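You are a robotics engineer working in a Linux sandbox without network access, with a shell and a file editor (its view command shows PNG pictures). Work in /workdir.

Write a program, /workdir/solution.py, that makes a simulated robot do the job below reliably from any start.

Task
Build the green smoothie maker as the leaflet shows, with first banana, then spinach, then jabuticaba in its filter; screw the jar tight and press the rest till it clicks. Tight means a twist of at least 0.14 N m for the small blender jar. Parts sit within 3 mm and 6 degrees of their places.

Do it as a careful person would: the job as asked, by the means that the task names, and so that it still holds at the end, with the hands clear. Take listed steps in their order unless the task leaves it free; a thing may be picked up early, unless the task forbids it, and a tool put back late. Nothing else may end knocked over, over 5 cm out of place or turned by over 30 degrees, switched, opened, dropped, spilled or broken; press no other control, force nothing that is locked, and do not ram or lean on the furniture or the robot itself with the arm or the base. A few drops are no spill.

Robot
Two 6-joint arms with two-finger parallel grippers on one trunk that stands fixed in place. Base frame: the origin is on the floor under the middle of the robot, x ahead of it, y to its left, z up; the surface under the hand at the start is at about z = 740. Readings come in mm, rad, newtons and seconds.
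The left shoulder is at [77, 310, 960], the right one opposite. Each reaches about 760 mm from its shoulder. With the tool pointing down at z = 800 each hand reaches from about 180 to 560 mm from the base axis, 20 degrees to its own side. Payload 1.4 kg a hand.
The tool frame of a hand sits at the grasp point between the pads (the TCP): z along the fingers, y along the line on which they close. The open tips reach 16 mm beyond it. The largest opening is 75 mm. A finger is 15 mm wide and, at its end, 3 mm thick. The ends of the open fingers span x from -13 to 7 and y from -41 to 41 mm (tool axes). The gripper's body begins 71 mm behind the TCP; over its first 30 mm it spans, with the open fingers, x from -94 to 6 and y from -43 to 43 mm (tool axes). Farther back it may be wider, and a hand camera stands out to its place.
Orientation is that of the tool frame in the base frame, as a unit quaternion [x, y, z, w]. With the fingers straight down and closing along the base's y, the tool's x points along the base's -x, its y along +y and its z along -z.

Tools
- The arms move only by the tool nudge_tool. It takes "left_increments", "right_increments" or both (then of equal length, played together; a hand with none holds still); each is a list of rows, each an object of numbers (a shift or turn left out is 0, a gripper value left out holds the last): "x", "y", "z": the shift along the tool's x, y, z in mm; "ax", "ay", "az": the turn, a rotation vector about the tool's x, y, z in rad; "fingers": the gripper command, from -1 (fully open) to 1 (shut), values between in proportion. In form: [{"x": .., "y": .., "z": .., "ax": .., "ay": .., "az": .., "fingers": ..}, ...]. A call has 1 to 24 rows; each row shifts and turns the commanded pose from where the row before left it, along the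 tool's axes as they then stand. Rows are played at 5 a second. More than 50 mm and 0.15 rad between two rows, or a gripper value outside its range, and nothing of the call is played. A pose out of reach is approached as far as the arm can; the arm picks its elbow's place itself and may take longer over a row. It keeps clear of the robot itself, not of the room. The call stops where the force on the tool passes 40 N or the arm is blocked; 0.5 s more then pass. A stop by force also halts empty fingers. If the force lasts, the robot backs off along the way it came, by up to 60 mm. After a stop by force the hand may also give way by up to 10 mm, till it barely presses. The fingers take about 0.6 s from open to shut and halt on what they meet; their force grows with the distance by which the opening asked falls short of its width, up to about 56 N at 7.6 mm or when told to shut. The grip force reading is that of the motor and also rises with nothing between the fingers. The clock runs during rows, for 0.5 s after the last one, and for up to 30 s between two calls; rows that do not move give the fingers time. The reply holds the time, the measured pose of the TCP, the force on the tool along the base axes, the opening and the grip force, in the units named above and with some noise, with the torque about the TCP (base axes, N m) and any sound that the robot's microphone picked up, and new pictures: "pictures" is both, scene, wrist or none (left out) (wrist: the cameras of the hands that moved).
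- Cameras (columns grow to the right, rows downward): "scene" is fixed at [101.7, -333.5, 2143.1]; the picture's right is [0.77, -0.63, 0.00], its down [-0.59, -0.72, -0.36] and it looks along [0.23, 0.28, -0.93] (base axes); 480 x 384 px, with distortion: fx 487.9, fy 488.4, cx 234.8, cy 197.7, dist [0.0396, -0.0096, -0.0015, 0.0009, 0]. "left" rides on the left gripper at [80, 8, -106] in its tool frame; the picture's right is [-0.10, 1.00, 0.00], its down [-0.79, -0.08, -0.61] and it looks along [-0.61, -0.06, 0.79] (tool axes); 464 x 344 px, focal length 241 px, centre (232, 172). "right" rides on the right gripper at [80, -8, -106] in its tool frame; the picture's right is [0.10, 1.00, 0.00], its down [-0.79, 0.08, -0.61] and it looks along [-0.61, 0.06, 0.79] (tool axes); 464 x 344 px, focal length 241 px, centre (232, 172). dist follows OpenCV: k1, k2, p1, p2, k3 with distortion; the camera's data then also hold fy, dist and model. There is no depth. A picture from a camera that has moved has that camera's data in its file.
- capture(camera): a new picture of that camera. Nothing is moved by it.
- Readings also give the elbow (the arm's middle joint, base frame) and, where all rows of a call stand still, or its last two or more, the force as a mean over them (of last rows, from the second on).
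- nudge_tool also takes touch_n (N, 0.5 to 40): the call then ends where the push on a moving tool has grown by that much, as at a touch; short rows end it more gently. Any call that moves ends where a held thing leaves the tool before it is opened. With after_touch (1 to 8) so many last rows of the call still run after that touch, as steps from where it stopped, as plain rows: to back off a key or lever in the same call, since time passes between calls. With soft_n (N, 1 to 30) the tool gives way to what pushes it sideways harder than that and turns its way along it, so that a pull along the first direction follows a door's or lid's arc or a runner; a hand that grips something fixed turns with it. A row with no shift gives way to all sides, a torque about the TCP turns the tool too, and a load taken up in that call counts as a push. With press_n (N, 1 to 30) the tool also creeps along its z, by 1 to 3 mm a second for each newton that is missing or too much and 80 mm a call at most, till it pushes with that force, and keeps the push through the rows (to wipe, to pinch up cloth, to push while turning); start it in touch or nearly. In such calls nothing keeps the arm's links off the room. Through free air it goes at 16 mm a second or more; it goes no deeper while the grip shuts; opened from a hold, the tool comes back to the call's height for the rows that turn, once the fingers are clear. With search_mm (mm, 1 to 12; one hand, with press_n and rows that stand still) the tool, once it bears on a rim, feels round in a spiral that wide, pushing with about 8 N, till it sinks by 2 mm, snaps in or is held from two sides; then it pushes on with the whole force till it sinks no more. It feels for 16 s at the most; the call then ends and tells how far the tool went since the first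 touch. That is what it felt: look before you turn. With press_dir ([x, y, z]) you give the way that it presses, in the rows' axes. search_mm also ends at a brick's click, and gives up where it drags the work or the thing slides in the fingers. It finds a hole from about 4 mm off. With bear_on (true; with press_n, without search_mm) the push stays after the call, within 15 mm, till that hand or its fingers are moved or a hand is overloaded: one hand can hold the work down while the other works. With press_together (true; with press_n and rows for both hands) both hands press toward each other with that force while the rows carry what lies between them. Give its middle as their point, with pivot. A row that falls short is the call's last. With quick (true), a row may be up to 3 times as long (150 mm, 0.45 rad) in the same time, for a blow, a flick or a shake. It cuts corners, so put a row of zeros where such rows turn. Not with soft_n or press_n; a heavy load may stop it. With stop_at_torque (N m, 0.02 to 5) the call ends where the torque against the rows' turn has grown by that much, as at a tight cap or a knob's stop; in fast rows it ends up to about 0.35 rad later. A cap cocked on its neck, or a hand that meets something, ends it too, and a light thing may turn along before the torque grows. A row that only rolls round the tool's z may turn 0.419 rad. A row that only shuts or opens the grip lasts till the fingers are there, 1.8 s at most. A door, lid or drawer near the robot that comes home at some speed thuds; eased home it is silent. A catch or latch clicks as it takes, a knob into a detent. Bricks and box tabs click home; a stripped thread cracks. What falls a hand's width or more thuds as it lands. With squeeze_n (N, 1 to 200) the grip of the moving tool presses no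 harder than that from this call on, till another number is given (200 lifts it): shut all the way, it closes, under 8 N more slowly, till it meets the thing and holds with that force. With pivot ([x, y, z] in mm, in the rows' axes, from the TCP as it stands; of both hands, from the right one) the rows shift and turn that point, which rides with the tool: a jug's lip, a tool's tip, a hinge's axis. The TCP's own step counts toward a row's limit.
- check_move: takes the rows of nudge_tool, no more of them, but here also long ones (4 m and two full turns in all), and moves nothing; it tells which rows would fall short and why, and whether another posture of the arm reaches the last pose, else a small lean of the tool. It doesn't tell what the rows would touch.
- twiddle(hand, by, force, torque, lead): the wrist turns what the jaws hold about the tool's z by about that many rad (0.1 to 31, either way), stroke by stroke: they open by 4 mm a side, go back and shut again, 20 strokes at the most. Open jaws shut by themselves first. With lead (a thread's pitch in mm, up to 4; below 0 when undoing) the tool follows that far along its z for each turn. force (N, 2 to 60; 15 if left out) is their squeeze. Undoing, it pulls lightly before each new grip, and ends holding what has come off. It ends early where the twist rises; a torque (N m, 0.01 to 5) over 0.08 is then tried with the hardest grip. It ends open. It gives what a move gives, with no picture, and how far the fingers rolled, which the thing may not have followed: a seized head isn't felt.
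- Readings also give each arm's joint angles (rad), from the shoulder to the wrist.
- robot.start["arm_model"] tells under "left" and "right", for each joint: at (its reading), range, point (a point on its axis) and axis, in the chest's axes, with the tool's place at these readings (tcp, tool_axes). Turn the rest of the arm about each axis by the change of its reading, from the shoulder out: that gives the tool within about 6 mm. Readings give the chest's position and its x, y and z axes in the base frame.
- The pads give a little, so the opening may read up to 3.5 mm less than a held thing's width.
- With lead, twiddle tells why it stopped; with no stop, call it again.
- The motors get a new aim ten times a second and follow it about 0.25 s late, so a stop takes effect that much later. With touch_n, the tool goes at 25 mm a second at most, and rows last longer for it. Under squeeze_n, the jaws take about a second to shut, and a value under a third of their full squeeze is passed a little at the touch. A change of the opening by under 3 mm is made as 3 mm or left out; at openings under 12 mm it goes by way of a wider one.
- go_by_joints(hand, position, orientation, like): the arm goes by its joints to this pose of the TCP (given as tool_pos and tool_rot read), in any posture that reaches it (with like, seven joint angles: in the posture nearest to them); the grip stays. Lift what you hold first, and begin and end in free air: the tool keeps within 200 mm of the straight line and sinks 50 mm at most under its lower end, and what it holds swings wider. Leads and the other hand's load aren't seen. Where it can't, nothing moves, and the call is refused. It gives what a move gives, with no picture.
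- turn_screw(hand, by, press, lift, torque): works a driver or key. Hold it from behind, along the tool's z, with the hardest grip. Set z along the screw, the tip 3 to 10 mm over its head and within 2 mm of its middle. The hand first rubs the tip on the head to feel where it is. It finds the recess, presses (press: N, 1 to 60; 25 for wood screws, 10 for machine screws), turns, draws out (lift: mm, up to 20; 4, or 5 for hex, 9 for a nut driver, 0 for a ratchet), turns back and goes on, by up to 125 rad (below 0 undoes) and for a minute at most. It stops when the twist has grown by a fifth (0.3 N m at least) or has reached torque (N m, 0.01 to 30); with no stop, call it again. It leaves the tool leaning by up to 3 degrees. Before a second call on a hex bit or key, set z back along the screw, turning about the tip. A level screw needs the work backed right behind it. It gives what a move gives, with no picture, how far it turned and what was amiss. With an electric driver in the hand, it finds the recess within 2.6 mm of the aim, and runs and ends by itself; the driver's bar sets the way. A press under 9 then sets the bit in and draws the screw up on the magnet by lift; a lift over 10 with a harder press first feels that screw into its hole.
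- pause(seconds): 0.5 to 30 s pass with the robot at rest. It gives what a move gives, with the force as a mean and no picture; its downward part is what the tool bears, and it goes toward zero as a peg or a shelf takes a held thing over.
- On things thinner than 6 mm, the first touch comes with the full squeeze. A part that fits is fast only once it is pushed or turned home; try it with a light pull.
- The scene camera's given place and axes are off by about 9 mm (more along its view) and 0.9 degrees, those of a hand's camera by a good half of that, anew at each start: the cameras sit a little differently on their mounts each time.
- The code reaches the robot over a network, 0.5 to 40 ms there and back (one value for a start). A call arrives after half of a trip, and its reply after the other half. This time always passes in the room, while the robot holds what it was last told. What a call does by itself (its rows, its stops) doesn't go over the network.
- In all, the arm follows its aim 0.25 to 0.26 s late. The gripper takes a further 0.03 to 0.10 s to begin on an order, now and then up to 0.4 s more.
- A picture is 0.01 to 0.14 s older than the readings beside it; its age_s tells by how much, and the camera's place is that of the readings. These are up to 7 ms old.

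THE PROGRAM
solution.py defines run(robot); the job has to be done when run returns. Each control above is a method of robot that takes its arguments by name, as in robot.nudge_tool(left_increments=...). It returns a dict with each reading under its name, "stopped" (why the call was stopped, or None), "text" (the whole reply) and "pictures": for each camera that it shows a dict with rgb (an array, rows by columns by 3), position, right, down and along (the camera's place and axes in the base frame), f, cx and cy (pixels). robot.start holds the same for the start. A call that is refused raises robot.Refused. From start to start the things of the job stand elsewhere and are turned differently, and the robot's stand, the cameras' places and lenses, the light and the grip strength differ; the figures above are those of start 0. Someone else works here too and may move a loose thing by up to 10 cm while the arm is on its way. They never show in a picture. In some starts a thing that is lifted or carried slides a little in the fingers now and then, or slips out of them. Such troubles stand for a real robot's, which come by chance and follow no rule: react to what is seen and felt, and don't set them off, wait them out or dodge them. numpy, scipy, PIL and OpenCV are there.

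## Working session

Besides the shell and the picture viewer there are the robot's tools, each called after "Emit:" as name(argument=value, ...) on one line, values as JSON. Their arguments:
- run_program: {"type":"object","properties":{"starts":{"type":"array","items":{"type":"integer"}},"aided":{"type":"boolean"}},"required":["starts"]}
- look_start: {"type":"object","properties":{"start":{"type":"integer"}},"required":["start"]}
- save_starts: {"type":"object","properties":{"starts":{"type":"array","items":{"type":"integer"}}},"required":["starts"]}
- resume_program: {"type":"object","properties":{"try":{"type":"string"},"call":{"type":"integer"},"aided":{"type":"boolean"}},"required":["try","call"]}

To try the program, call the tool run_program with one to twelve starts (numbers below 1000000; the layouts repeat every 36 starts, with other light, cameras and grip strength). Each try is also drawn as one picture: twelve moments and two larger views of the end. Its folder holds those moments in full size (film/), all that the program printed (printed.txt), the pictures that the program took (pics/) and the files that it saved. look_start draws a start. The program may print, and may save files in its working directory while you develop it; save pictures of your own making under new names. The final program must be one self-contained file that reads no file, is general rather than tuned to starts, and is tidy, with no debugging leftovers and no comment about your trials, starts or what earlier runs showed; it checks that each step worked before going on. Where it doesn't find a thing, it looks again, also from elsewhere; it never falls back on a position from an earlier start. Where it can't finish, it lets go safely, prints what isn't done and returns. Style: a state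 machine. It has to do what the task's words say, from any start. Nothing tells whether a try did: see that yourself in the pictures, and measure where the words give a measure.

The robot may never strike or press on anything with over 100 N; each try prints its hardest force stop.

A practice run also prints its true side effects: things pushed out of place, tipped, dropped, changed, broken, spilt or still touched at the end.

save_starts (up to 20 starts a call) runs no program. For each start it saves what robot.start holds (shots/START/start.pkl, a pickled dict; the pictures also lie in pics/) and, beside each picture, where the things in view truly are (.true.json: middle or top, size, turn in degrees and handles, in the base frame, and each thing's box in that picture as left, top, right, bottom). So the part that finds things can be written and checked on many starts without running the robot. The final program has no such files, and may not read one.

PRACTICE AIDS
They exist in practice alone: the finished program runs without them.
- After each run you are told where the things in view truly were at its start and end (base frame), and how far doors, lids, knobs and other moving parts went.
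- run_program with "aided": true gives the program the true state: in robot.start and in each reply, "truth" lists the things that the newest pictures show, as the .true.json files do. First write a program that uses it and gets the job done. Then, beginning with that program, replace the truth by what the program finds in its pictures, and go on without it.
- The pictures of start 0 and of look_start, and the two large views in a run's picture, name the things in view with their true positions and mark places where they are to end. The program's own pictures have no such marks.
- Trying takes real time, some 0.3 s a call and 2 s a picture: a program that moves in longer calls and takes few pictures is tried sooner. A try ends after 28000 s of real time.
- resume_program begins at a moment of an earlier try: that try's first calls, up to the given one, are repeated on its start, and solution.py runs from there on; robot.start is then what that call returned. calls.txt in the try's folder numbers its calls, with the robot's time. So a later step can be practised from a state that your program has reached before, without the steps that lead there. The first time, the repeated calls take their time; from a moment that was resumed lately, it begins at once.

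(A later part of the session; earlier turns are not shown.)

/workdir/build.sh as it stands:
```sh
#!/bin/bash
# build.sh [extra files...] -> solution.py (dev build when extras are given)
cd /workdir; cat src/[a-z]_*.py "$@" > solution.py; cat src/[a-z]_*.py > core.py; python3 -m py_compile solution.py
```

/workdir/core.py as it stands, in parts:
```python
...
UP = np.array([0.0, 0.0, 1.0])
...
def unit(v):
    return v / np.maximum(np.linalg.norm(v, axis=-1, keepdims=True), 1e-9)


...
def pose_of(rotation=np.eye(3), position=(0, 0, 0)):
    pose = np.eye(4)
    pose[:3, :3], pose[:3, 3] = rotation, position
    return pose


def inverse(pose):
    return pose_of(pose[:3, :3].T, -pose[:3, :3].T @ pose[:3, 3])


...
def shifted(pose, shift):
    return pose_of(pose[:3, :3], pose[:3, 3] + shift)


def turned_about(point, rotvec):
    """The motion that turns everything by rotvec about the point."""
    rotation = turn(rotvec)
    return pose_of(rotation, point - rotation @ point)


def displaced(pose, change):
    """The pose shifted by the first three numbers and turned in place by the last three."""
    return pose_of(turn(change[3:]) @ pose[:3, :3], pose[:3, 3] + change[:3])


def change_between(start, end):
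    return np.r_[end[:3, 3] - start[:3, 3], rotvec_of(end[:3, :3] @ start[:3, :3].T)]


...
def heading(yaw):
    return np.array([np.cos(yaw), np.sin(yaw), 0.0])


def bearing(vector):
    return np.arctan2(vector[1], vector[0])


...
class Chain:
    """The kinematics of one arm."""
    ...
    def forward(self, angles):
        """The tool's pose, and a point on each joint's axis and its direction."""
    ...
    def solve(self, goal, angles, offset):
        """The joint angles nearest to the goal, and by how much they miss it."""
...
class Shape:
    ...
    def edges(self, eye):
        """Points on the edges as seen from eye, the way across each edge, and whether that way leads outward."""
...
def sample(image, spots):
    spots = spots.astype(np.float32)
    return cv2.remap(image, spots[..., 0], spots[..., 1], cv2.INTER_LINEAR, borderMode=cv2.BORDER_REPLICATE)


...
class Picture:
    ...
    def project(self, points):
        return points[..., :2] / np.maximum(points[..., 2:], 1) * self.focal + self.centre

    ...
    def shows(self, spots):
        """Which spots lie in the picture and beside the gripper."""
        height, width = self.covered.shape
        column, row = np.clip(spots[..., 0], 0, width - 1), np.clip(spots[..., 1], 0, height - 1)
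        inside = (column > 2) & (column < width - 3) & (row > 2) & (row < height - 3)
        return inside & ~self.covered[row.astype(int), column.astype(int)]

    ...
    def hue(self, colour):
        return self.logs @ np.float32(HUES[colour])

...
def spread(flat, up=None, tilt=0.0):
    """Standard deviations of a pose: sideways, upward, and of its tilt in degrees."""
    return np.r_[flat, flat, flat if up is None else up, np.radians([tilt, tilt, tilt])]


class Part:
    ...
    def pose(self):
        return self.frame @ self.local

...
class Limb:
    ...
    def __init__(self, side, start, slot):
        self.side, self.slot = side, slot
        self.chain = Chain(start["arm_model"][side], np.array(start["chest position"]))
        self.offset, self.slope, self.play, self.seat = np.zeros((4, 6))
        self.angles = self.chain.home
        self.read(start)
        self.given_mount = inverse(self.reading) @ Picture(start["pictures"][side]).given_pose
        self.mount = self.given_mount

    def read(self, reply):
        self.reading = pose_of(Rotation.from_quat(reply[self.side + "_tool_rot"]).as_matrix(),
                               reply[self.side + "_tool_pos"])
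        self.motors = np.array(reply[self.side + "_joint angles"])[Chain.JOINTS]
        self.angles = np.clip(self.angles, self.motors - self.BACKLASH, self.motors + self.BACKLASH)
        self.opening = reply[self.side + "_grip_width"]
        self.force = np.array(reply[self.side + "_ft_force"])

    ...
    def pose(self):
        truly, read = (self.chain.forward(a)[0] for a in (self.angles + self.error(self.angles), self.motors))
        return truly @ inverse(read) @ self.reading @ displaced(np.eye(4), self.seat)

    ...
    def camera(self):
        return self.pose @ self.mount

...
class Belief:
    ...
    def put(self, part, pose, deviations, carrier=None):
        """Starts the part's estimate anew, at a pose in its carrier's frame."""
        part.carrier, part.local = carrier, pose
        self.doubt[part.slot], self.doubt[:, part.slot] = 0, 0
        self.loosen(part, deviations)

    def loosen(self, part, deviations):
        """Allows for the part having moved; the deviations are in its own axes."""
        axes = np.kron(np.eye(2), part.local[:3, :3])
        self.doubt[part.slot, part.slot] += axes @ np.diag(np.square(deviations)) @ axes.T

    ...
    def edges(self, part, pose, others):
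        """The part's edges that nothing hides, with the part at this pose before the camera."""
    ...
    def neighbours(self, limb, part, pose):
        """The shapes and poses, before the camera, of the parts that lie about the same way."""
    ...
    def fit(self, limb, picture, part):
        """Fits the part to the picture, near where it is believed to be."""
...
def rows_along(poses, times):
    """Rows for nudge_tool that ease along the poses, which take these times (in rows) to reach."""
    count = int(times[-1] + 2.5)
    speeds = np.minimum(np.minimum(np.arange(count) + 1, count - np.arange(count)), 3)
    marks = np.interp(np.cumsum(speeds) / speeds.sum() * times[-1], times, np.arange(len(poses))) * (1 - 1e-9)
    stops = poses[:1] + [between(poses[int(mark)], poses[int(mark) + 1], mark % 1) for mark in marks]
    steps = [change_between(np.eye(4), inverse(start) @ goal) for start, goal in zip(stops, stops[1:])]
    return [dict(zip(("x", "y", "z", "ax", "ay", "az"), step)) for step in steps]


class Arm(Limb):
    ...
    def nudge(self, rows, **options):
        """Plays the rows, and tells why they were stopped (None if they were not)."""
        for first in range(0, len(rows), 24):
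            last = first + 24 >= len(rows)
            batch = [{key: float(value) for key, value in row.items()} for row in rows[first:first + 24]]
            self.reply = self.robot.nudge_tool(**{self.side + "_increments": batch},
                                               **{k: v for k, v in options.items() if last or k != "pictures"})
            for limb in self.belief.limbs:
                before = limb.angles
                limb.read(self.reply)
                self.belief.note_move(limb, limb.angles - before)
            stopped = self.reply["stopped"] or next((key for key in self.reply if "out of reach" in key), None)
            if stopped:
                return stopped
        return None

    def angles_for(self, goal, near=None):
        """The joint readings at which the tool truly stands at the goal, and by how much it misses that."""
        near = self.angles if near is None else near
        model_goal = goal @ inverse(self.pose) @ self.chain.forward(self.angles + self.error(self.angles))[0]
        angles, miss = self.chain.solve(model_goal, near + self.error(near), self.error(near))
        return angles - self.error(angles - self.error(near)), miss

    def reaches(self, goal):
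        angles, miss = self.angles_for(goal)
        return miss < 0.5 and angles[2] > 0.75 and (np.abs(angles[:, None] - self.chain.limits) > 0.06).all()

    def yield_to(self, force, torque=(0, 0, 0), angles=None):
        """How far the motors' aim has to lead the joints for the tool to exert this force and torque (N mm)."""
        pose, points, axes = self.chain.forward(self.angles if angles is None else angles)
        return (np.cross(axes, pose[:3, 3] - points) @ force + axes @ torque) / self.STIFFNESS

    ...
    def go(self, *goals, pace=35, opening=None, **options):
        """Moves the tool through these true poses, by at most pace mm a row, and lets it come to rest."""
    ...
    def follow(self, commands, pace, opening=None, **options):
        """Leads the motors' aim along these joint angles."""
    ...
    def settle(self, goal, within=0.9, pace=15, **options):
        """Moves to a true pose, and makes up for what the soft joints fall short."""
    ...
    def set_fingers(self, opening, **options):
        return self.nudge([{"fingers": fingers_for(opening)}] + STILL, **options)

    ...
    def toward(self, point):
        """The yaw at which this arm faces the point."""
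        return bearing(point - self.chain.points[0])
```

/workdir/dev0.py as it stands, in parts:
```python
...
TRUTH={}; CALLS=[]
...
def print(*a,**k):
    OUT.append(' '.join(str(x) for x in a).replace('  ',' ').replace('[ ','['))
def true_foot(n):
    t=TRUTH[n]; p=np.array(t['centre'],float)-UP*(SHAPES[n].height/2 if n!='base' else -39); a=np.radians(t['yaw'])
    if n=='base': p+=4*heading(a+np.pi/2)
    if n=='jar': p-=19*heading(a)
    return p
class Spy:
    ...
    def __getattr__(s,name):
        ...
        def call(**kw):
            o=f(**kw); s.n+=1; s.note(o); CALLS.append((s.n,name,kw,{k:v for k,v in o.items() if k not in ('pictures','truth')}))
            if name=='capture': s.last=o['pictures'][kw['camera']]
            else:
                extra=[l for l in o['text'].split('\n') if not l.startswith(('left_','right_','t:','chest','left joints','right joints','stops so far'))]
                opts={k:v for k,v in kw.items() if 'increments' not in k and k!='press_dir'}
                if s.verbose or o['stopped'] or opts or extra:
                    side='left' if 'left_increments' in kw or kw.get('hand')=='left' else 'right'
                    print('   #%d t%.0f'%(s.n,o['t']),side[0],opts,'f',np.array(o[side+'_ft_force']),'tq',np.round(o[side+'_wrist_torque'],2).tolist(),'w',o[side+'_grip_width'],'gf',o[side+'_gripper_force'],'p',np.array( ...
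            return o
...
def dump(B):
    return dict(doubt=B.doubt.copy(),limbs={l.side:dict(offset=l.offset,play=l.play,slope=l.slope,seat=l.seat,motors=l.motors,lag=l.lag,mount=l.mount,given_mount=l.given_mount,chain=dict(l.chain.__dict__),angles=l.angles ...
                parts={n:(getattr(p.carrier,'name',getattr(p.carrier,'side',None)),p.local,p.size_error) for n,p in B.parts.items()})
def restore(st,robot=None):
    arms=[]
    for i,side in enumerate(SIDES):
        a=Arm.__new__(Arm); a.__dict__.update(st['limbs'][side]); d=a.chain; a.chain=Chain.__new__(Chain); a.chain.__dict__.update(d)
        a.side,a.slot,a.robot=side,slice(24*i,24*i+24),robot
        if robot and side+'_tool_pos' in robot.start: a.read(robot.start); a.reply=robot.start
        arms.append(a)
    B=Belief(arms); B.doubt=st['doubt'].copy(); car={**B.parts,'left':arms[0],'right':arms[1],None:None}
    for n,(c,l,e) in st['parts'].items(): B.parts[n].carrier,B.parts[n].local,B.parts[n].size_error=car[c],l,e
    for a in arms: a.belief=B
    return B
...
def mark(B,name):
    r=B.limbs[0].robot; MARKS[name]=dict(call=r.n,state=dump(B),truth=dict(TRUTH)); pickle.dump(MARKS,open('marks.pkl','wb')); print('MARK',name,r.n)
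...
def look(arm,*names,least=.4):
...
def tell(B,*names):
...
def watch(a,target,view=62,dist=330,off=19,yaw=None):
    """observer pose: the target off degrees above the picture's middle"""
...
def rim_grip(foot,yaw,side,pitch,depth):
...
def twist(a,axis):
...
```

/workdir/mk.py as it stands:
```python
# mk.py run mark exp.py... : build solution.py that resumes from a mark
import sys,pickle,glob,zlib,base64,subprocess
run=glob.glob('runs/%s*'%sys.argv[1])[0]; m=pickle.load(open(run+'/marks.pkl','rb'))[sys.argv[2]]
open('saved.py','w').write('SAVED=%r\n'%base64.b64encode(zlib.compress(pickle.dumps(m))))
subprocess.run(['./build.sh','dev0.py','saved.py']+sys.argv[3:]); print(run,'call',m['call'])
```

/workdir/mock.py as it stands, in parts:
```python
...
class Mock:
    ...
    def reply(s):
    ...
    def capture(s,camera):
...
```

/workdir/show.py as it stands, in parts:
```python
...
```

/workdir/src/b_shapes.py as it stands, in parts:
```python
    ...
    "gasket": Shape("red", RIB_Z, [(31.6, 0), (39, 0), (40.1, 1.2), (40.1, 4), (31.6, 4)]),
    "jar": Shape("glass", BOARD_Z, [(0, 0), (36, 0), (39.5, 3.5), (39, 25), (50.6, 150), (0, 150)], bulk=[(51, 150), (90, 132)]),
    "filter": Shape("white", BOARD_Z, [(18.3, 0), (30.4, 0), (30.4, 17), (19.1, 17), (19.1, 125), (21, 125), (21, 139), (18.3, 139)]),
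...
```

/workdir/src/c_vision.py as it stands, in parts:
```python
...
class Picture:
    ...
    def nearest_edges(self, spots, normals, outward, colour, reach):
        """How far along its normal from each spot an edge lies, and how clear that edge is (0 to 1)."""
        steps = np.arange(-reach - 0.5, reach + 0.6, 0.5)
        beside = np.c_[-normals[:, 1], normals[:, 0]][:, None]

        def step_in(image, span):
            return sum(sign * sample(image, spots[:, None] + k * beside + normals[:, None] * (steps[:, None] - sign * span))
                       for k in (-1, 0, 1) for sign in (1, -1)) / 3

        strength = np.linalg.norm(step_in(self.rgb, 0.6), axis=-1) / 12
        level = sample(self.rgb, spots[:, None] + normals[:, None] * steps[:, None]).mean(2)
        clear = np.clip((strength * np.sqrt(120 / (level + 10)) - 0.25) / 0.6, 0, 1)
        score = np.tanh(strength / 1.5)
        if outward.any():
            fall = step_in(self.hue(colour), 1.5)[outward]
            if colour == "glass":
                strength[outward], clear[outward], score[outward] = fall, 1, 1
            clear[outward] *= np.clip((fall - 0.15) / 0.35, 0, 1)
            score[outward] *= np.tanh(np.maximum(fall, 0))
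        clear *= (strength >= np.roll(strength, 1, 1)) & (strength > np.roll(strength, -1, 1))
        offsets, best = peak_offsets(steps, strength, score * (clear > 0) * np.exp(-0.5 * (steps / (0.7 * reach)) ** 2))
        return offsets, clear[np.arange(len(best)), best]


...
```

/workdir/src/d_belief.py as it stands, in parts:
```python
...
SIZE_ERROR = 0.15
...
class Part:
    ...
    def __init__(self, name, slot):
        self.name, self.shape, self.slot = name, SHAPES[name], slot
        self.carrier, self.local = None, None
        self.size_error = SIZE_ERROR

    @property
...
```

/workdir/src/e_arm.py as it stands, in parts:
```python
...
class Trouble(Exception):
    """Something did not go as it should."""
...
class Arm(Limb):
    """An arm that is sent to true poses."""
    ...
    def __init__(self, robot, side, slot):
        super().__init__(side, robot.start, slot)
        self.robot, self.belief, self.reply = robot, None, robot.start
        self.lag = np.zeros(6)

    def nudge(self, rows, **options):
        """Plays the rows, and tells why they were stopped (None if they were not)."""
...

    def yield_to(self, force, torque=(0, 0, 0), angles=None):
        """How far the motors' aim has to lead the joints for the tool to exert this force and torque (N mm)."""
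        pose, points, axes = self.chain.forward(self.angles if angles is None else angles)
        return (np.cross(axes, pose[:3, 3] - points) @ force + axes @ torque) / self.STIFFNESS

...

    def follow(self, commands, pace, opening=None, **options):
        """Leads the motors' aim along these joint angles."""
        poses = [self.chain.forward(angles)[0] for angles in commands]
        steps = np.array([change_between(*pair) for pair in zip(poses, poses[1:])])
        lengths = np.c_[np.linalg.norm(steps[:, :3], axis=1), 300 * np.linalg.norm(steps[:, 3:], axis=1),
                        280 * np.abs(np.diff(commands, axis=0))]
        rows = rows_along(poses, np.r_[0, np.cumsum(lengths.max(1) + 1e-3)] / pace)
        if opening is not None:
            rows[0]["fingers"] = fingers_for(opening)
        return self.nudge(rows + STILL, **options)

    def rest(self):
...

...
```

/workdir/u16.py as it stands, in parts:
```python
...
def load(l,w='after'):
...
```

Emit:
resume_program(try="027_start1", call=358, aided=true)

```text
start 1: the program ran to its end; ended at 562 s after 42 calls; force stops 0; side effects: none; picture: runs/028_start1/film.png
truly, at the start (base frame, mm): green motor base middle [545.0, 54.0, 793.0], turned -78.0 degrees; jar pad middle [462.0, 385.0, 758.0], turned -91.0 degrees; impeller plate middle [353.0, 362.0, 759.0], turned -91.0 degrees; gasket middle [459.0, 250.0, 757.0], turned -91.0 degrees; filter tube middle [456.0, -384.0, 817.0], turned -93.0 degrees; banana chunk middle [341.0, -208.0, 768.0], turned -93.0 degrees; frozen spinach ball middle [336.0, -293.0, 764.0], turned -93.0 degrees; frozen jabuticaba middle [331.0, -378.0, 763.0], turned -93.0 degrees; drive clutch middle [344.0, 227.0, 756.0],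 turned -91.0 degrees; jar collar middle [570.0, 384.0, 769.0], turned -91.0 degrees; small blender jar middle [543.0, -263.0, 823.0], turned -93.0 degrees; black jar lid middle [567.0, 249.0, 761.0], turned -91.0 degrees; filler cap middle [551.0, -390.0, 762.0], turned -93.0 degrees; beige fruit board middle [441.0, -298.0, 746.0], turned -93.0 degrees; grey draining board middle [460.0, 315.0, 747.0], turned -91.0 degrees
truly, at the end (base frame, mm): green motor base middle [545.0, 54.0, 793.0], turned -78.0 degrees; jar pad middle [550.0, 55.0, 835.0], turned -132.0 degrees; filter tube middle [456.0, -384.0, 817.0], turned -93.0 degrees; banana chunk middle [341.0, -208.0, 768.0], turned -93.0 degrees; frozen spinach ball middle [336.0, -293.0, 764.0], turned -93.0 degrees; frozen jabuticaba middle [331.0, -378.0, 763.0], turned -93.0 degrees; drive clutch middle [549.0, 54.0, 841.0], turned -103.0 degrees; jar collar middle [658.0, 158.0, 790.0], turned 177.0 degrees; small blender jar middle [681.0, 235.0, 798.0], turned -5.0 degrees; black jar lid middle [567.0, 249.0, 761.0], turned -91.0 degrees; filler cap middle [551.0, -390.0, 762.0], turned -93.0 degrees; grey draining board middle [460.0, 315.0, 747.0], turned -91.0 degrees
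```

```bash
cd /workdir && cat runs/028*/log.txt | cut -c1-200
```

```text
shut z [31. 183.] yaw -10 tilt 1 coll -142 [6. 49.] base -78 tw 0.04
0 0 miss [3.6 0.2 3.7] [-0. -1.7 -0.1] tw -0.03 f [-0.5 0.  9.3] [-0.04, -0.01, -0.03] z [31. 186.] yaw -10 tilt 2 coll -141 [5. 52.] base -78
0 1 miss [3.8 0.1 3.6] [-0.4 -2. -0.6] tw 0.04 f [0. -0.2 9.1] [-0.07, 0.03, 0.03] z [30. 185.] yaw -16 tilt 2 coll -141 [5. 51.] base -78
0 2 miss [4.3 -0.6 3.6] [-0.5 -2. -0.9] tw 0.13 f [-1. -1.4 10.5] [-0.05, 0.03, 0.04] z [30. 185.] yaw -23 tilt 2 coll -142 [5. 52.] base -78
0 3 miss [5.2 -1.7 3.7] [-0.5 -1.7 -0.8] tw -0.01 f [-0.7 0.9 9.7] [-0.13, 0.05, 0.02] z [31. 186.] yaw -30 tilt 2 coll -142 [5. 52.] base -78
0 4 miss [5.2 -1.7 3.8] [-0.6 -1.7 -1.4] tw 0.12 f [-1.5 -0.5 8.9] [-0.11, 0.12, 0.06] z [30. 186.] yaw -37 tilt 2 coll -142 [5. 52.] base -78
0 5 miss [4.8 -2.  3.8] [-0.7 -1.6 -0.9] tw 0.25 f [-2.6 -1.6 8.9] [-0.01, 0.11, 0.09] z [30. 185.] yaw -44 tilt 2 coll -143 [6. 52.] base -78
0 6 miss [4.9 -2.6 3.7] [-1.1 -1.5 -1.1] tw 0.22 f [-1.4 -1.7 9.2] [0.0, 0.03, 0.1] z [30. 185.] yaw -51 tilt 2 coll -143 [6. 51.] base -78
0 7 miss [4.7 -3.7 3.6] [-0.8 -1.5 -1.6] tw 0.21 f [-1.3 -1.5 8. ] [-0.01, 0.0, 0.1] z [30. 186.] yaw -58 tilt 2 coll -146 [5. 52.] base -78
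0 8 miss [4.1 -5.1 4.1] [-0.8 -1.5 -1.6] tw 0.42 f [-4.8 -3.5 7.6] [-0.12, 0.08, 0.09] z [30. 186.] yaw -65 tilt 2 coll -149 [5. 53.] base -78
open z [32. 182.] yaw -66 tilt 0 coll -150 [8. 50.] base -78
MARK s0 387
shut z [32. 183.] yaw -67 tilt 1 coll -151 [7. 50.] base -78 tw -0.04
  #395 t554 r {} f [-1.  0. -0.8] tq [0.04, -0.01, 0.03] w 3.9 gf 57.9 p [498.6  59.9 1017.9] | stopped in row 24 (right hand): the arm was blocked; the commanded pose is now the measured one
1 0 miss [2.7 0.4 -0.1] [-1.1 -0.8 -1.1] tw 0.03 f [-1.  0. -0.8] [0.04, -0.01, 0.03] z [31. 184.] yaw -66 tilt 1 coll -150 [7. 51.] base -78
open z [-109.  40.] yaw -5 tilt 90 coll 177 [-104.  19.] base -78
MARK s1 400
real s 149 cpu 1
```

```bash
cd /workdir && cat > x3.py <<'EOF'
def experiment(B,L,R,P):
    base=P['base']; jar=P['jar']; refs=('base','collar')
    yb=R.toward(base.foot); pitch=56
    def jt():
        R.robot.capture(camera='left'); t=TRUTH['jar']; return 'tilt %.0f coll %.0f rel %.0f %s base %.0f'%(t['tilt'],TRUTH['collar']['yaw'],(t['yaw']-TRUTH['collar']['yaw'])%360,np.array(TRUTH['collar']['foot_top_z'])-832,TRUTH['base']['yaw'])
    B.put(jar,pose_of(position=UP*31),spread(.3,1,.3),base)
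    for k,N in enumerate((12,12)):
        R.go(*[rim_grip(jar.foot,yb+d,1,pitch,3) for d in np.linspace(-.2,.8,6)],pace=25)
        R.settle(rim_grip(jar.foot,yb+.8,1,pitch,11),pace=5); R.set_fingers(0); print('shut',jt(),'tw %.2f'%twist(R,base.foot))
        p0=R.pose; a=R.angles; cmd=a+R.lag
        for j in range(9):
            goal=turned_about(base.foot,-UP*.125*j)@p0; a=R.angles_for(goal,a)[0]
            new=a+R.yield_to(N*unit(base.foot+UP*6-goal[:3,3]),angles=a); st=R.follow([cmd,new],8); cmd=new
            ch=change_between(R.pose,goal)
            print(k,j,'miss',ch[:3],np.degrees(ch[3:]),'tw %.2f'%twist(R,base.foot),'f',R.force,R.reply['right_wrist_torque'],jt())
            if st or twist(R,base.foot)>.7: break
        if not st: R.follow([cmd,R.angles],8)
        R.lag*=0
        R.set_fingers(24); print('open',jt()); mark(B,'s%d'%k)
EOF
python3 mk.py 027 'stroke5' x3.py && python3 mock.py 1 | tail -3
```

```text
runs/027_start1 call 358
MARK s1 416
real s 0 cpu 1
sim t 75 calls 36 pics 22
```

Emit:
resume_program(try="027_start1", call=358, aided=true)

```text
start 1: the program ran to its end; ended at 571 s after 57 calls; force stops 0; side effects: none; picture: runs/029_start1/film.png
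truly, at the start (base frame, mm): green motor base middle [545.0, 54.0, 793.0], turned -78.0 degrees; jar pad middle [462.0, 385.0, 758.0], turned -91.0 degrees; impeller plate middle [353.0, 362.0, 759.0], turned -91.0 degrees; gasket middle [459.0, 250.0, 757.0], turned -91.0 degrees; filter tube middle [456.0, -384.0, 817.0], turned -93.0 degrees; banana chunk middle [341.0, -208.0, 768.0], turned -93.0 degrees; frozen spinach ball middle [336.0, -293.0, 764.0], turned -93.0 degrees; frozen jabuticaba middle [331.0, -378.0, 763.0], turned -93.0 degrees; drive clutch middle [344.0, 227.0, 756.0], turned -91.0 degrees; jar collar middle [570.0, 384.0, 769.0], turned -91.0 degrees; small blender jar middle [543.0, -263.0, 823.0], turned -93.0 degrees; black jar lid middle [567.0, 249.0, 761.0], turned -91.0 degrees; filler cap middle [551.0, -390.0, 762.0], turned -93.0 degrees; beige fruit board middle [441.0, -298.0, 746.0], turned -93.0 degrees; grey draining board middle [460.0, 315.0, 747.0], turned -91.0 degrees
truly, at the end (base frame, mm): green motor base middle [545.0, 54.0, 793.0], turned -78.0 degrees; impeller plate middle [548.0, 54.0, 867.0], turned 139.0 degrees; gasket middle [549.0, 53.0, 862.0], turned 169.0 degrees; filter tube middle [456.0, -384.0, 817.0], turned -93.0 degrees; banana chunk middle [341.0, -208.0, 768.0], turned -93.0 degrees; frozen spinach ball middle [336.0, -293.0, 764.0], turned -93.0 degrees; frozen jabuticaba middle [331.0, -378.0, 763.0], turned -93.0 degrees; jar collar middle [549.0, 54.0, 861.0], turned 143.0 degrees; small blender jar middle [538.0, 39.0, 939.0], turned -126.0 degrees; black jar lid middle [567.0, 249.0, 761.0], turned -91.0 degrees; filler cap middle [551.0, -390.0, 762.0], turned -93.0 degrees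; grey draining board middle [460.0, 315.0, 747.0], turned -91.0 degrees; blender leaflet middle [798.0, 250.0, 873.0], turned -96.0 degrees
```

```bash
cd /workdir && cat runs/029*/log.txt | cut -c1-200
```

```text
shut tilt 1 coll -141 rel 130 [7. 51.] base -78 tw 0.04
0 0 miss [-1.  1.  4.4] [0.4 -0.4 0.5] tw 0.01 f [-4.1 -0.8 10.6] [-0.05, 0.14, -0.03] tilt 1 coll -141 rel 130 [6. 50.] base -78
0 1 miss [-1.5 3.6 4.4] [0. -0.7 -0.1] tw -0.03 f [-1.3 0.5 12.4] [-0.17, 0.16, -0.01] tilt 1 coll -141 rel 124 [6. 50.] base -78
0 2 miss [-1.2 3.2 4.3] [0.1 -0.9 -0.2] tw 0.05 f [-1.5 0.9 12.5] [-0.12, 0.15, 0.08] tilt 1 coll -142 rel 118 [6. 50.] base -78
0 3 miss [-0.8 3.4 4.3] [-0.1 -1. -0.4] tw 0.06 f [-3.2 0.9 10.9] [-0.11, 0.25, 0.05] tilt 1 coll -142 rel 111 [6. 50.] base -78
0 4 miss [-0.1 3.1 4.4] [-0.2 -0.9 -0.5] tw 0.05 f [-2.4 0.8 11.2] [-0.09, 0.22, 0.03] tilt 1 coll -142 rel 104 [6. 50.] base -78
0 5 miss [-0.  2.8 4.2] [-0. -0.9 -0.5] tw 0.09 f [-2.5 0.6 11.6] [-0.07, 0.24, 0.05] tilt 1 coll -143 rel 98 [6. 50.] base -78
0 6 miss [1. 2.9 4.5] [-0.1 -0.8 -0.8] tw 0.14 f [-2.3 1.2 10.8] [0.02, 0.19, 0.11] tilt 1 coll -145 rel 93 [6. 50.] base -78
0 7 miss [0.4 2.5 4.4] [-0. -1. -0.9] tw 0.13 f [-2.3 0.5 11.3] [0.05, 0.23, 0.06] tilt 1 coll -151 rel 92 [7. 50.] base -78
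0 8 miss [0.6 1.5 4.6] [-0. -0.9 -0.6] tw 0.05 f [-2.  2.2 11.8] [0.01, 0.26, 0.03] tilt 1 coll -159 rel 92 [7. 50.] base -78
open tilt 0 coll -159 rel 92 [8. 50.] base -78
MARK s0 387
shut tilt 1 coll -161 rel 92 [7. 51.] base -78 tw -0.04
1 0 miss [-0.4 1.3 5.2] [0.3 -0.9 0.2] tw -0.04 f [-3.6 0. 10.2] [-0.06, 0.07, -0.04] tilt 1 coll -161 rel 92 [6. 50.] base -78
1 1 miss [-0.9 3.5 4.9] [0. -0.8 -0.3] tw 0.07 f [-1. -0.7 11.5] [-0.13, 0.1, 0.03] tilt 1 coll -167 rel 92 [6. 50.] base -78
1 2 miss [-0.2 2.8 4.9] [0.3 -0.9 -0.9] tw 0.15 f [-2.8 -0.1 10.2] [0.01, 0.17, 0.11] tilt 1 coll -173 rel 91 [6. 50.] base -78
1 3 miss [0.7 2.5 5.1] [0.3 -1. -0.9] tw 0.12 f [-3.2 0.7 10.3] [-0.01, 0.12, 0.1] tilt 1 coll 180 rel 91 [6. 50.] base -78
1 4 miss [0.1 3.3 4.4] [-0.3 -1.2 -1. ] tw 0.12 f [-2.8 0. 12.2] [-0.06, 0.2, 0.06] tilt 1 coll 173 rel 91 [6. 50.] base -78
1 5 miss [1.3 2.4 5. ] [-0. -0.9 -0.9] tw 0.20 f [-3.4 -0.6 11.1] [0.01, 0.23, 0.08] tilt 1 coll 166 rel 91 [6. 50.] base -78
1 6 miss [0.8 1.9 5. ] [0. -1.2 -1. ] tw 0.13 f [-2.9 0.5 10.6] [0.02, 0.15, 0.05] tilt 1 coll 159 rel 90 [6. 50.] base -78
1 7 miss [1.2 1.2 5.2] [0. -1. -0.9] tw 0.16 f [-2.9 1.4 10.2] [0.05, 0.21, 0.09] tilt 1 coll 151 rel 91 [6. 50.] base -78
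1 8 miss [0.3 0.9 5.2] [0. -1.3 -1.2] tw 0.15 f [-2.  0.2 9.3] [0.07, 0.13, 0.07] tilt 1 coll 144 rel 91 [6. 50.] base -78
open tilt 0 coll 143 rel 91 [8. 50.] base -78
MARK s1 415
real s 98 cpu 1
```

```bash
cd /workdir
grep -l "was blocked" runs/*/log.txt; cat > t1.py <<'EOF'
import pickle,glob,numpy as np
from core import *
np.set_printoptions(precision=2,suppress=True,linewidth=200)
st=pickle.load(open('shots/1/start.pkl','rb'))
for f in sorted(glob.glob('runs/*/calls.pkl')):
    C=[c for c in pickle.load(open(f,'rb')) if c[1]=='nudge_tool']
    for i,c in enumerate(C):
        if c[3]['stopped'] and 'blocked' in c[3]['stopped'] and not 'press_n' in c[2]:
            side='left' if 'left_increments' in c[2] else 'right'; ch=Chain(st['arm_model'][side],np.array(st['chest position']))
            row=int(c[3]['stopped'].split('row ')[1].split()[0]); 
            # back to the last unloaded call
            j=i-1
            while np.linalg.norm(C[j][3][side+'_ft_force'])>3: j-=1
            q=np.array(C[j][3][side+'_joint angles'])[Chain.JOINTS]; T=ch.forward(q)[0]; print(f,c[0],c[3]['stopped'][:40],'q',q)
            for k in range(j+1,i+1):
                rows=C[k][2].get(side+'_increments',[]); rows=rows[:row] if k==i else rows
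                for r in rows: T=T@displaced(np.eye(4),np.array([r.get(a,0) for a in('x','y','z','ax','ay','az')])); q=ch.solve(T,q,0)[0]
                qm=np.array(C[k][3][side+'_joint angles'])[Chain.JOINTS]; d=change_between(ch.forward(qm)[0],T)
                if rows: print('  ',C[k][0],len(rows),'lead',d[:3],'|%.0f|'%np.linalg.norm(d[:3]),'rot %.2f'%np.linalg.norm(d[3:]),'joints',q-qm,C[k][3][side+'_ft_force'])
EOF
python3 t1.py
```

```text
runs/014_start0/log.txt
runs/016_start0/log.txt
runs/017_start0/log.txt
runs/018_start0/log.txt
runs/028_start1/log.txt
runs/016_start0/calls.pkl 47 stopped in row 12 (left hand): the arm w q [0.53 0.9  1.05 0.6  1.51 0.09]
   41 11 lead [ -9.72   6.17 -28.29] |31| rot 0.07 joints [ 0.    0.04  0.01  0.02  0.   -0.  ] [-0.8, 0.6, 7.6]
   43 12 lead [-22.23  15.26 -58.45] |64| rot 0.15 joints [-0.    0.09  0.03  0.03  0.01 -0.  ] [-3.4, 1.9, 15.6]
   45 12 lead [-39.53  25.67 -89.87] |101| rot 0.24 joints [-0.    0.14  0.04  0.06  0.01 -0.  ] [-4.9, 3.1, 22.4]
   47 12 lead [ -64.3    41.26 -134.6 ] |155| rot 0.36 joints [-0.    0.21  0.07  0.08  0.01 -0.01] [-2.7, 0.8, 1.8]
runs/017_start0/calls.pkl 81 stopped in row 12 (left hand): the arm w q [0.53 0.95 0.95 0.68 1.52 0.07]
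   78 14 lead [-24.98  14.31 -39.9 ] |49| rot 0.14 joints [ 0.    0.05  0.02  0.07  0.01 -0.  ] [0.1, -0.1, 9.5]
   79 12 lead [-44.84  27.21 -69.52] |87| rot 0.25 joints [ 0.    0.09  0.04  0.12  0.01 -0.  ] [-3.0, 1.7, 14.1]
   80 12 lead [-67.55  40.53 -96.29] |124| rot 0.35 joints [ 0.    0.13  0.08  0.14  0.01 -0.  ] [-0.6, -0.1, 19.2]
   81 12 lead [ -95.64   59.44 -132.49] |174| rot 0.50 joints [ 0.    0.19  0.11  0.2   0.02 -0.01] [-2.1, 1.5, 1.7]
runs/028_start1/calls.pkl 395 stopped in row 24 (right hand): the arm  q [ 0.55  0.61  1.13  0.57  0.95 -0.62]
   395 24 lead [ -48.53  -39.12 -115.95] |132| rot 0.46 joints [0.01 0.12 0.08 0.23 0.09 0.04] [-1.0, 0.0, -0.8]
```

```bash
cd /workdir && cat > x3.py <<'EOF'
def experiment(B,L,R,P):
    base=P['base']; jar=P['jar']; refs=('base','collar')
    yb=R.toward(base.foot); pitch=56
    def jt():
        R.robot.capture(camera='left'); t=TRUTH['jar']; return 'tilt %.0f coll %.0f rel %.0f %s jar %s %s base %s'%(t['tilt'],TRUTH['collar']['yaw'],(t['yaw']-TRUTH['collar']['yaw'])%360,np.array(TRUTH['collar']['foot_top_z'])-832,np.array(t['foot_top_z'])-832,t['centre'][:2],TRUTH['base']['centre'][:2])
    B.put(jar,pose_of(position=UP*31),spread(.3,1,.3),base)
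    g=rim_grip(jar.foot,yb,1,pitch,9); R.settle(g,pace=5); print(jt()); side=-heading(yb+np.pi/2); p0=R.pose
    for d in (10,11.5,13,14.5,16,18,20,23,26):
        R.go(shifted(p0,side*d),pace=3); print(d,'moved %.1f'%((R.pose[:3,3]-p0[:3,3])@side),'f %.1f'%(R.force@side),jt())
        R.settle(shifted(p0,side*5),pace=3); s=jt(); print('    back f %.1f'%(R.force@side),s)
        if TRUTH['collar']['foot_top_z'][0]>839: break
    mark(B,'popped')
EOF
python3 mk.py 027 'stroke5' x3.py && python3 mock.py 1 | tail -3
```

```text
runs/027_start1 call 358
MARK popped 426
real s 0 cpu 1
sim t 98 calls 49 pics 19
```

Emit:
resume_program(try="027_start1", call=358, aided=true)

```text
start 1: the program ran to its end; ended at 563 s after 50 calls; force stops 0; side effects: none; picture: runs/030_start1/film.png
truly, at the start (base frame, mm): green motor base middle [545.0, 54.0, 793.0], turned -78.0 degrees; jar pad middle [462.0, 385.0, 758.0], turned -91.0 degrees; impeller plate middle [353.0, 362.0, 759.0], turned -91.0 degrees; gasket middle [459.0, 250.0, 757.0], turned -91.0 degrees; filter tube middle [456.0, -384.0, 817.0], turned -93.0 degrees; banana chunk middle [341.0, -208.0, 768.0], turned -93.0 degrees; frozen spinach ball middle [336.0, -293.0, 764.0], turned -93.0 degrees; frozen jabuticaba middle [331.0, -378.0, 763.0], turned -93.0 degrees; drive clutch middle [344.0, 227.0, 756.0], turned -91.0 degrees; jar collar middle [570.0, 384.0, 769.0], turned -91.0 degrees; small blender jar middle [543.0, -263.0, 823.0], turned -93.0 degrees; black jar lid middle [567.0, 249.0, 761.0], turned -91.0 degrees; filler cap middle [551.0, -390.0, 762.0], turned -93.0 degrees; beige fruit board middle [441.0, -298.0, 746.0], turned -93.0 degrees; grey draining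 board middle [460.0, 315.0, 747.0], turned -91.0 degrees
truly, at the end (base frame, mm): green motor base middle [545.0, 54.0, 793.0], turned -78.0 degrees; impeller plate middle [549.0, 53.0, 867.0], turned -141.0 degrees; gasket middle [550.0, 54.0, 862.0], turned -112.0 degrees; filter tube middle [456.0, -384.0, 817.0], turned -93.0 degrees; banana chunk middle [341.0, -208.0, 768.0], turned -93.0 degrees; frozen spinach ball middle [336.0, -293.0, 764.0], turned -93.0 degrees; frozen jabuticaba middle [331.0, -378.0, 763.0], turned -93.0 degrees; jar collar middle [549.0, 54.0, 861.0], turned -138.0 degrees; small blender jar middle [568.0, 52.0, 940.0], turned -6.0 degrees; black jar lid middle [567.0, 249.0, 761.0], turned -91.0 degrees; filler cap middle [551.0, -390.0, 762.0], turned -93.0 degrees; grey draining board middle [460.0, 315.0, 747.0], turned -91.0 degrees; blender leaflet middle [798.0, 250.0, 873.0], turned -96.0 degrees
```

```bash
cd /workdir && cat runs/030*/log.txt | cut -c1-200
```

```text
tilt 0 coll -139 rel 132 [6. 48.] jar [31. 181.] [568.0, 53.0] base [545.0, 54.0]
10 moved 8.5 f -0.8 tilt 0 coll -139 rel 132 [6. 48.] jar [31. 181.] [568.0, 53.0] base [545.0, 54.0]
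  back f 0.5 tilt 0 coll -139 rel 132 [6. 48.] jar [31. 181.] [568.0, 53.0] base [545.0, 54.0]
11.5 moved 8.7 f -0.0 tilt 0 coll -139 rel 132 [6. 48.] jar [31. 181.] [569.0, 53.0] base [545.0, 54.0]
  back f 0.0 tilt 0 coll -139 rel 132 [6. 48.] jar [31. 181.] [568.0, 53.0] base [545.0, 54.0]
13 moved 9.6 f -1.5 tilt 0 coll -139 rel 132 [6. 48.] jar [31. 181.] [569.0, 52.0] base [545.0, 54.0]
  back f -1.3 tilt 0 coll -139 rel 132 [6. 48.] jar [31. 181.] [568.0, 53.0] base [545.0, 54.0]
14.5 moved 9.8 f -1.6 tilt 0 coll -139 rel 132 [6. 48.] jar [31. 181.] [569.0, 52.0] base [545.0, 54.0]
  back f 0.7 tilt 0 coll -139 rel 132 [6. 48.] jar [31. 181.] [569.0, 53.0] base [545.0, 54.0]
16 moved 10.3 f -0.8 tilt 0 coll -139 rel 131 [6. 48.] jar [31. 182.] [569.0, 52.0] base [545.0, 54.0]
  back f -1.0 tilt 0 coll -139 rel 132 [6. 48.] jar [31. 181.] [569.0, 52.0] base [545.0, 54.0]
18 moved 11.0 f -1.1 tilt 0 coll -139 rel 132 [6. 49.] jar [31. 182.] [569.0, 52.0] base [545.0, 54.0]
  back f 0.9 tilt 0 coll -139 rel 132 [6. 48.] jar [31. 181.] [568.0, 52.0] base [545.0, 54.0]
20 moved 12.7 f -1.1 tilt 1 coll -139 rel 132 [6. 50.] jar [30. 183.] [570.0, 51.0] base [545.0, 54.0]
  back f -0.7 tilt 0 coll -139 rel 132 [6. 48.] jar [31. 181.] [569.0, 52.0] base [545.0, 54.0]
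23 moved 15.2 f -2.3 tilt 2 coll -138 rel 131 [7. 52.] jar [31. 186.] [570.0, 50.0] base [545.0, 54.0]
  back f -0.5 tilt 0 coll -138 rel 132 [8. 50.] jar [33. 183.] [568.0, 52.0] base [545.0, 54.0]
MARK popped 408
real s 108 cpu 1
```

```bash
cd /workdir
cat > t2.py <<'EOF'
from u16 import *
np.set_printoptions(precision=2,suppress=True,linewidth=220)
mm=np.arange(-6,3.1,.75); print(' '*16,mm)
for run,idx in (('024',(1,2,3,4,5)),('025',(0,1,2)),('027',(1,3,6))):
  LL=pickle.load(open(glob.glob('runs/%s*/log.pkl'%run)[0],'rb'))
  for i in idx:
    B,a,pic=load(LL[i]); p=B.parts['jar']
    if run=='027': B.put(p,pose_of(position=UP*(true_foot('jar')[2]-832)),spread(1),B.parts['base'])
    pose=inverse(a.camera)@p.pose; X,A,O=B.edges(p,pose,B.neighbours(a,p,pose)); lab=B.labels
    for side in (-1,1):
        k=(lab==103)&(A[:,0]*side>0)&pic.shows(pic.project(X))
        if k.sum()<5: continue
        sp=pic.project(X[k][:,None]+A[k][:,None]*mm[:,None]); h=np.median(sample(pic.hue('glass'),sp),0); l=np.median(sample(pic.logs[...,2],sp),0)
        print(run,i,'%2d d%3.0f'%(side,X[k][:,2].mean()),'h',h-h[-1]); 
        if i in (2,5): print(' '*13,'l',l-l[-1])
EOF
python3 t2.py
```

```text
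                 [-6.   -5.25 -4.5  -3.75 -3.   -2.25 -1.5  -0.75  0.    0.75  1.5   2.25  3.  ]
024 1 -1 d343 h [1.12 1.02 0.96 0.95 0.82 0.77 0.65 0.52 0.39 0.26 0.15 0.05 0.  ]
024 1  1 d337 h [0.9  0.82 0.7  0.59 0.47 0.43 0.36 0.29 0.24 0.17 0.13 0.06 0.  ]
024 2 -1 d287 h [1.38 1.3  1.21 1.13 1.06 0.95 0.83 0.72 0.55 0.36 0.19 0.06 0.  ]
              l [-0.2  -0.19 -0.18 -0.16 -0.14 -0.13 -0.11 -0.09 -0.07 -0.05 -0.03 -0.01  0.  ]
024 2  1 d297 h [1.29 1.23 1.12 1.05 0.95 0.86 0.74 0.6  0.47 0.31 0.17 0.08 0.  ]
              l [-0.22 -0.21 -0.19 -0.18 -0.16 -0.13 -0.1  -0.08 -0.06 -0.05 -0.03 -0.01  0.  ]
024 3 -1 d275 h [1.69 1.55 1.43 1.27 1.03 0.89 0.76 0.55 0.31 0.14 0.05 0.02 0.  ]
024 3  1 d285 h [1.26 1.13 1.   0.85 0.71 0.57 0.46 0.32 0.24 0.16 0.12 0.09 0.  ]
024 4 -1 d281 h [1.7  1.61 1.48 1.33 1.17 1.01 0.87 0.69 0.55 0.37 0.26 0.15 0.  ]
024 4  1 d292 h [1.41 1.33 1.24 1.18 1.08 1.   0.86 0.71 0.54 0.41 0.28 0.08 0.  ]
024 5 -1 d194 h [ 1.45  1.34  1.01  0.56  0.54  0.52  0.36  0.16 -0.1  -0.13 -0.12  0.1   0.  ]
              l [-0.18 -0.15 -0.14 -0.12 -0.1  -0.09 -0.07 -0.03 -0.01  0.02  0.02  0.01  0.  ]
024 5  1 d204 h [1.77 1.75 1.69 1.61 1.46 1.23 0.97 0.71 0.47 0.3  0.13 0.07 0.  ]
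              l [-0.29 -0.29 -0.27 -0.24 -0.21 -0.18 -0.15 -0.12 -0.09 -0.07 -0.05 -0.02  0.  ]
025 0 -1 d126 h [1.31 1.2  1.29 1.25 1.28 1.6  1.47 1.48 0.78 0.18 0.11 0.03 0.  ]
025 0  1 d156 h [1.74 1.59 1.34 1.2  1.05 0.89 0.73 0.58 0.47 0.35 0.22 0.09 0.  ]
025 1 -1 d 93 h [0.89 1.06 1.04 0.99 0.88 0.95 0.88 0.94 0.44 0.26 0.02 0.06 0.  ]
025 1  1 d126 h [2.1  1.82 1.58 1.47 1.23 1.   0.8  0.58 0.5  0.44 0.22 0.08 0.  ]
025 2 -1 d 93 h [1.14 1.33 1.15 1.06 0.96 0.83 0.86 0.81 0.5  0.15 0.06 0.05 0.  ]
              l [-0.26 -0.21 -0.2  -0.17 -0.14 -0.12 -0.07 -0.06 -0.06 -0.01 -0.01  0.    0.  ]
025 2  1 d126 h [2.27 2.09 1.7  1.47 1.35 1.27 1.07 0.72 0.46 0.23 0.22 0.17 0.  ]
              l [-0.3  -0.29 -0.25 -0.22 -0.2  -0.19 -0.18 -0.14 -0.12 -0.08 -0.06 -0.04  0.  ]
027 1 -1 d355 h [1.28 1.22 1.16 1.04 0.9  0.76 0.62 0.49 0.36 0.25 0.16 0.08 0.  ]
027 1  1 d352 h [1.28 1.22 1.15 1.1  1.01 0.91 0.76 0.58 0.37 0.24 0.13 0.04 0.  ]
027 3 -1 d355 h [0.84 0.77 0.68 0.61 0.53 0.46 0.37 0.29 0.23 0.17 0.09 0.03 0.  ]
027 3  1 d352 h [1.44 1.37 1.29 1.2  1.05 0.95 0.82 0.66 0.48 0.28 0.14 0.05 0.  ]
027 6 -1 d355 h [1.1  0.95 0.81 0.7  0.68 0.6  0.54 0.45 0.33 0.19 0.08 0.02 0.  ]
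027 6  1 d352 h [1.43 1.41 1.37 1.33 1.3  1.22 1.14 1.04 0.87 0.64 0.41 0.19 0.  ]
```

```bash
cd /workdir && python3 - <<'EOF'
s=open('src/e_arm.py').read()
a=s.index('    def yield_to('); b=s.index('    def follow(')
s=s[:a]+'''    def lead(self, angles, force):
        """How far the motors' aim has to lead these joint angles for the tool to exert this force."""
        pose, points, axes = self.chain.forward(angles)
        return np.cross(axes, pose[:3, 3] - points) @ force / self.STIFFNESS

    def note_aim(self, aim, force, stopped):
        """Keeps track of the motors' aim, which a stop sets back to where the arm stands."""
        self.effort = np.zeros(3) if stopped else force
        self.lag = (self.motors if stopped else aim) - self.angles - self.lead(self.angles, self.effort)

    def push(self, force, pace=8, **options):
        """Exerts this force from where the tool stands, until another one is asked for."""
        aims = [self.angles + self.lag + self.lead(self.angles, self.effort), self.angles + self.lead(self.angles, force)]
        stopped = self.follow(aims, pace, **options)
        self.note_aim(aims[-1], force, stopped)
        return stopped

    def go(self, *goals, pace=35, opening=None, force=None, **options):
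        """Moves the tool through these true poses, by at most pace mm a row. Its force may depend on the pose."""
        angles, lag, effort = self.angles, self.lag, self.effort
        aims = [angles + lag + self.lead(angles, effort)]
        for start, goal in zip((self.pose, *goals), goals):
            count = int(np.linalg.norm(change_between(start, goal) * np.repeat([1, 200], 3)) / 25) + 1
            for pose in (between(start, goal, share) for share in np.arange(1, count + 1) / count):
                ahead, miss = self.angles_for(pose, angles)
                if miss > 10:
                    raise Trouble(f"the {self.side} arm cannot reach {goal[:3, 3].round()}")
                lag = np.clip(lag + 4 * (ahead - angles), -self.STICTION, self.STICTION)
                aims.append(angles + lag + self.lead(angles, effort))
                angles, effort = ahead, force(pose) if force else effort
                aims.append(angles + lag + self.lead(angles, effort))
        stopped = self.follow(aims, pace, opening, **options)
        if np.abs(aims[-1] - aims[0]).max() > 0.12 and pace > 6:
            self.rest()
        self.note_aim(aims[-1], effort, stopped)
        self.lag = np.clip(self.lag, -self.STICTION, self.STICTION)
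        return stopped

'''+s[b:]
s=s.replace('''        self.lag = np.zeros(6)

    def nudge''','''        self.lag, self.effort = np.zeros(6), np.zeros(3)

    def nudge''')
s=s.replace('def follow(self, commands,','def follow(self, aims,').replace('for angles in commands]','for angles in aims]').replace('np.diff(commands, axis=0)','np.diff(aims, axis=0)')
open('src/e_arm.py','w').write(s)
s=open('src/b_shapes.py').read()
s=s.replace('[(0, 0), (36, 0), (39.5, 3.5), (39, 25), (50.6, 150), (0, 150)]','[(0, 0), (35, 0), (38.4, 3.5), (38, 25), (49.5, 150), (0, 150)]')
open('src/b_shapes.py','w').write(s)
s=open('src/c_vision.py').read()
s=s.replace('fall = step_in(self.hue(colour), 1.5)[outward]','fall = step_in(self.hue(colour), 2.5 if colour == "glass" else 1.5)[outward]')
open('src/c_vision.py','w').write(s)
s=open('dev0.py').read()
s=s.replace('lag=l.lag,','lag=l.lag,effort=l.effort,').replace("a=Arm.__new__(Arm); a.__dict__","a=Arm.__new__(Arm); a.effort=np.zeros(3); a.__dict__")
open('dev0.py','w').write(s)
EOF
./build.sh; cat > t3.py <<'EOF'
from u16 import *
np.set_printoptions(precision=1,suppress=True,linewidth=220)
for run,idx in (('024',(1,2,3,4,5)),('025',(0,1,2)),('027',(1,3,6))):
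  LL=pickle.load(open(glob.glob('runs/%s*/log.pkl'%run)[0],'rb'))
  for i in idx:
    B,a,pic=load(LL[i]); p=B.parts['jar']; f=p.foot
    if run=='027': B.put(p,pose_of(position=UP*(true_foot('jar')[2]-832)),spread(1),B.parts['base'])
    B.loosen(p,spread(4,1,.3)); s=B.fit(a,pic,p); d=a.camera[:3,:3]@s.change[:3]; ray=unit((p.foot-a.camera[:3,3])*(1,1,0))
    print(run,i,'%.2f'%s.share,'range %.1f side %.1f z %.1f'%(d@ray,d@np.cross(UP,ray),d[2]), 'est-true',p.foot-true_foot('jar'))
EOF
python3 t3.py
```

```text
024 1 0.32 range -8.2 side -0.6 z 5.9 est-true [0. 0. 0.]
024 2 0.33 range -5.9 side -0.3 z 3.5 est-true [-0.1 -0.1  0. ]
024 3 0.26 range -2.4 side -1.4 z 1.9 est-true [-0.2 -0.1  0. ]
024 4 0.43 range -0.7 side -0.7 z 0.1 est-true [-0.2 -0.1 -0. ]
024 5 0.52 range 2.9 side 0.2 z -0.5 est-true [-0.2 -0.1 -0.1]
025 0 0.40 range -6.5 side 0.8 z 1.5 est-true [-0.2 -0.1 -0.1]
025 1 0.32 range -2.7 side 0.1 z 0.3 est-true [-0.2 -0.1 -0. ]
025 2 0.47 range 3.2 side 2.7 z 0.2 est-true [-0.2 -0.1 -0.1]
027 1 0.30 range 6.6 side 2.3 z -0.7 est-true [0.  1.9 0.5]
027 3 0.31 range 10.1 side 2.1 z -1.1 est-true [-0.4  1.3  0.5]
027 6 0.32 range 1.9 side 2.1 z -0.9 est-true [-1.  -0.3  0.5]
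```

```bash
cd /workdir && python3 - <<'EOF'
s=open('src/b_shapes.py').read()
s=s.replace('[(0, 0), (35, 0), (38.4, 3.5), (38, 25), (49.5, 150), (0, 150)]','[(0, 0), (35.5, 0), (39, 3.5), (38.5, 25), (50, 150), (0, 150)]')
open('src/b_shapes.py','w').write(s)
s=open('src/d_belief.py').read()
s=s.replace('        self.size_error = SIZE_ERROR\n','        self.size_error = 1.0 if self.shape.colour == "glass" else SIZE_ERROR\n')
open('src/d_belief.py','w').write(s)
EOF
cat >> dev0.py <<'EOF'
def jt(R):
    R.robot.capture(camera='left'); t=TRUTH['jar']; c=TRUTH['collar']
    return 'jar %.0f tilt %.0f coll %.0f rel %.0f %s base %.0f'%(t['yaw'],t['tilt'],c['yaw'],(t['yaw']-c['yaw'])%360,np.array(c['foot_top_z'])-832,TRUTH['base']['yaw'])
def toward_seat(base,N): return lambda pose: N*unit(base.foot+UP*6-pose[:3,3])
def tool_yaw(a): return bearing(np.cross(a.pose[:3,1],UP))
def turn_by(R,base,angle,N,pace=18):
    p0=R.pose; n=int(abs(angle)/.15)+1
    return R.go(*[turned_about(base.foot,UP*angle*(k+1)/n)@p0 for k in range(n)],force=toward_seat(base,N),pace=pace)
def regrip(R,jar,yaw,pitch,depth=7):
    y0=tool_yaw(R); R.go(*[rim_grip(jar.foot,y,-1,pitch,1) for y in np.linspace(y0,yaw,6)],pace=25)
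    R.settle(rim_grip(jar.foot,yaw,-1,pitch,depth),pace=5); p=R.pose; R.set_fingers(0); ch=change_between(p,R.pose); print('  closing moved',ch[:3]@p[:3,:3].T@np.eye(3) if 0 else ch[:3],np.degrees(ch[3:]))
EOF
cat > x3.py <<'EOF'
def experiment(B,L,R,P):
    base=P['base']; jar=P['jar']; refs=('base','collar'); jar.size_error=1.
    yb=R.toward(base.foot)
    for pitch in (54,58,62,66): print(pitch,[d for d in range(-70,61,5) if R.reaches(rim_grip(base.foot+UP*35,yb+np.radians(d),-1,pitch,1))])
    pitch=58; hi,lo=yb+.25,yb-.8
    L.go(watch(L,base.foot+UP*100,view=70,dist=400,yaw=-1.0),opening=75)
    R.push(-UP*3); R.push(0*UP); R.set_fingers(24); B.put(jar,pose_of(position=UP*35),spread(.7,.5,.3),base); R.go(shifted(R.pose,UP*35),pace=10); print(jt(R))
    R.go(shifted(rim_grip(jar.foot,hi,-1,pitch,0),UP*20)); look(R,'jar'); look(L,*refs,'jar'); tell(B,'jar')
    for k in range(5):
        regrip(R,jar,hi,pitch); print('shut',jt(R))
        R.push(toward_seat(base,7)(R.pose)); st=turn_by(R,base,lo-hi,7); print(k,'tw %.2f'%twist(R,base.foot),R.force)
        R.push(0*UP); R.set_fingers(24); print('open',jt(R)); jar.local[2,3]=max(31,jar.local[2,3]-.67)
    mark(B,'run down')
EOF
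python3 mk.py 025 'jar on' x3.py && python3 mock.py 1 | head -8
```

```text
runs/025_start1 call 247
54 [-50, -45, -40, -35, -30, -25, -20, -15, -10, -5, 0, 5, 10]
58 [-55, -50, -45, -40, -35, -30, -25, -20, -15, -10, -5, 0, 5, 10, 15, 20]
62 [-60, -55, -50, -45, -40, -35, -30, -25, -20, -15, -10, -5, 0, 5, 10, 15, 20, 25]
66 [-60, -55, -50, -45, -40, -35, -30, -25, -20, -15, -10, -5, 0, 5, 10, 15, 20, 25, 30]
jar -53 tilt 1 coll -129 rel 76 [6. 49.] base -78
 closing moved [0. 0. 0.] [0. 0. 0.]
shut jar -53 tilt 1 coll -129 rel 76 [6. 49.] base -78
0 tw 0.00 [0 0 0]
```

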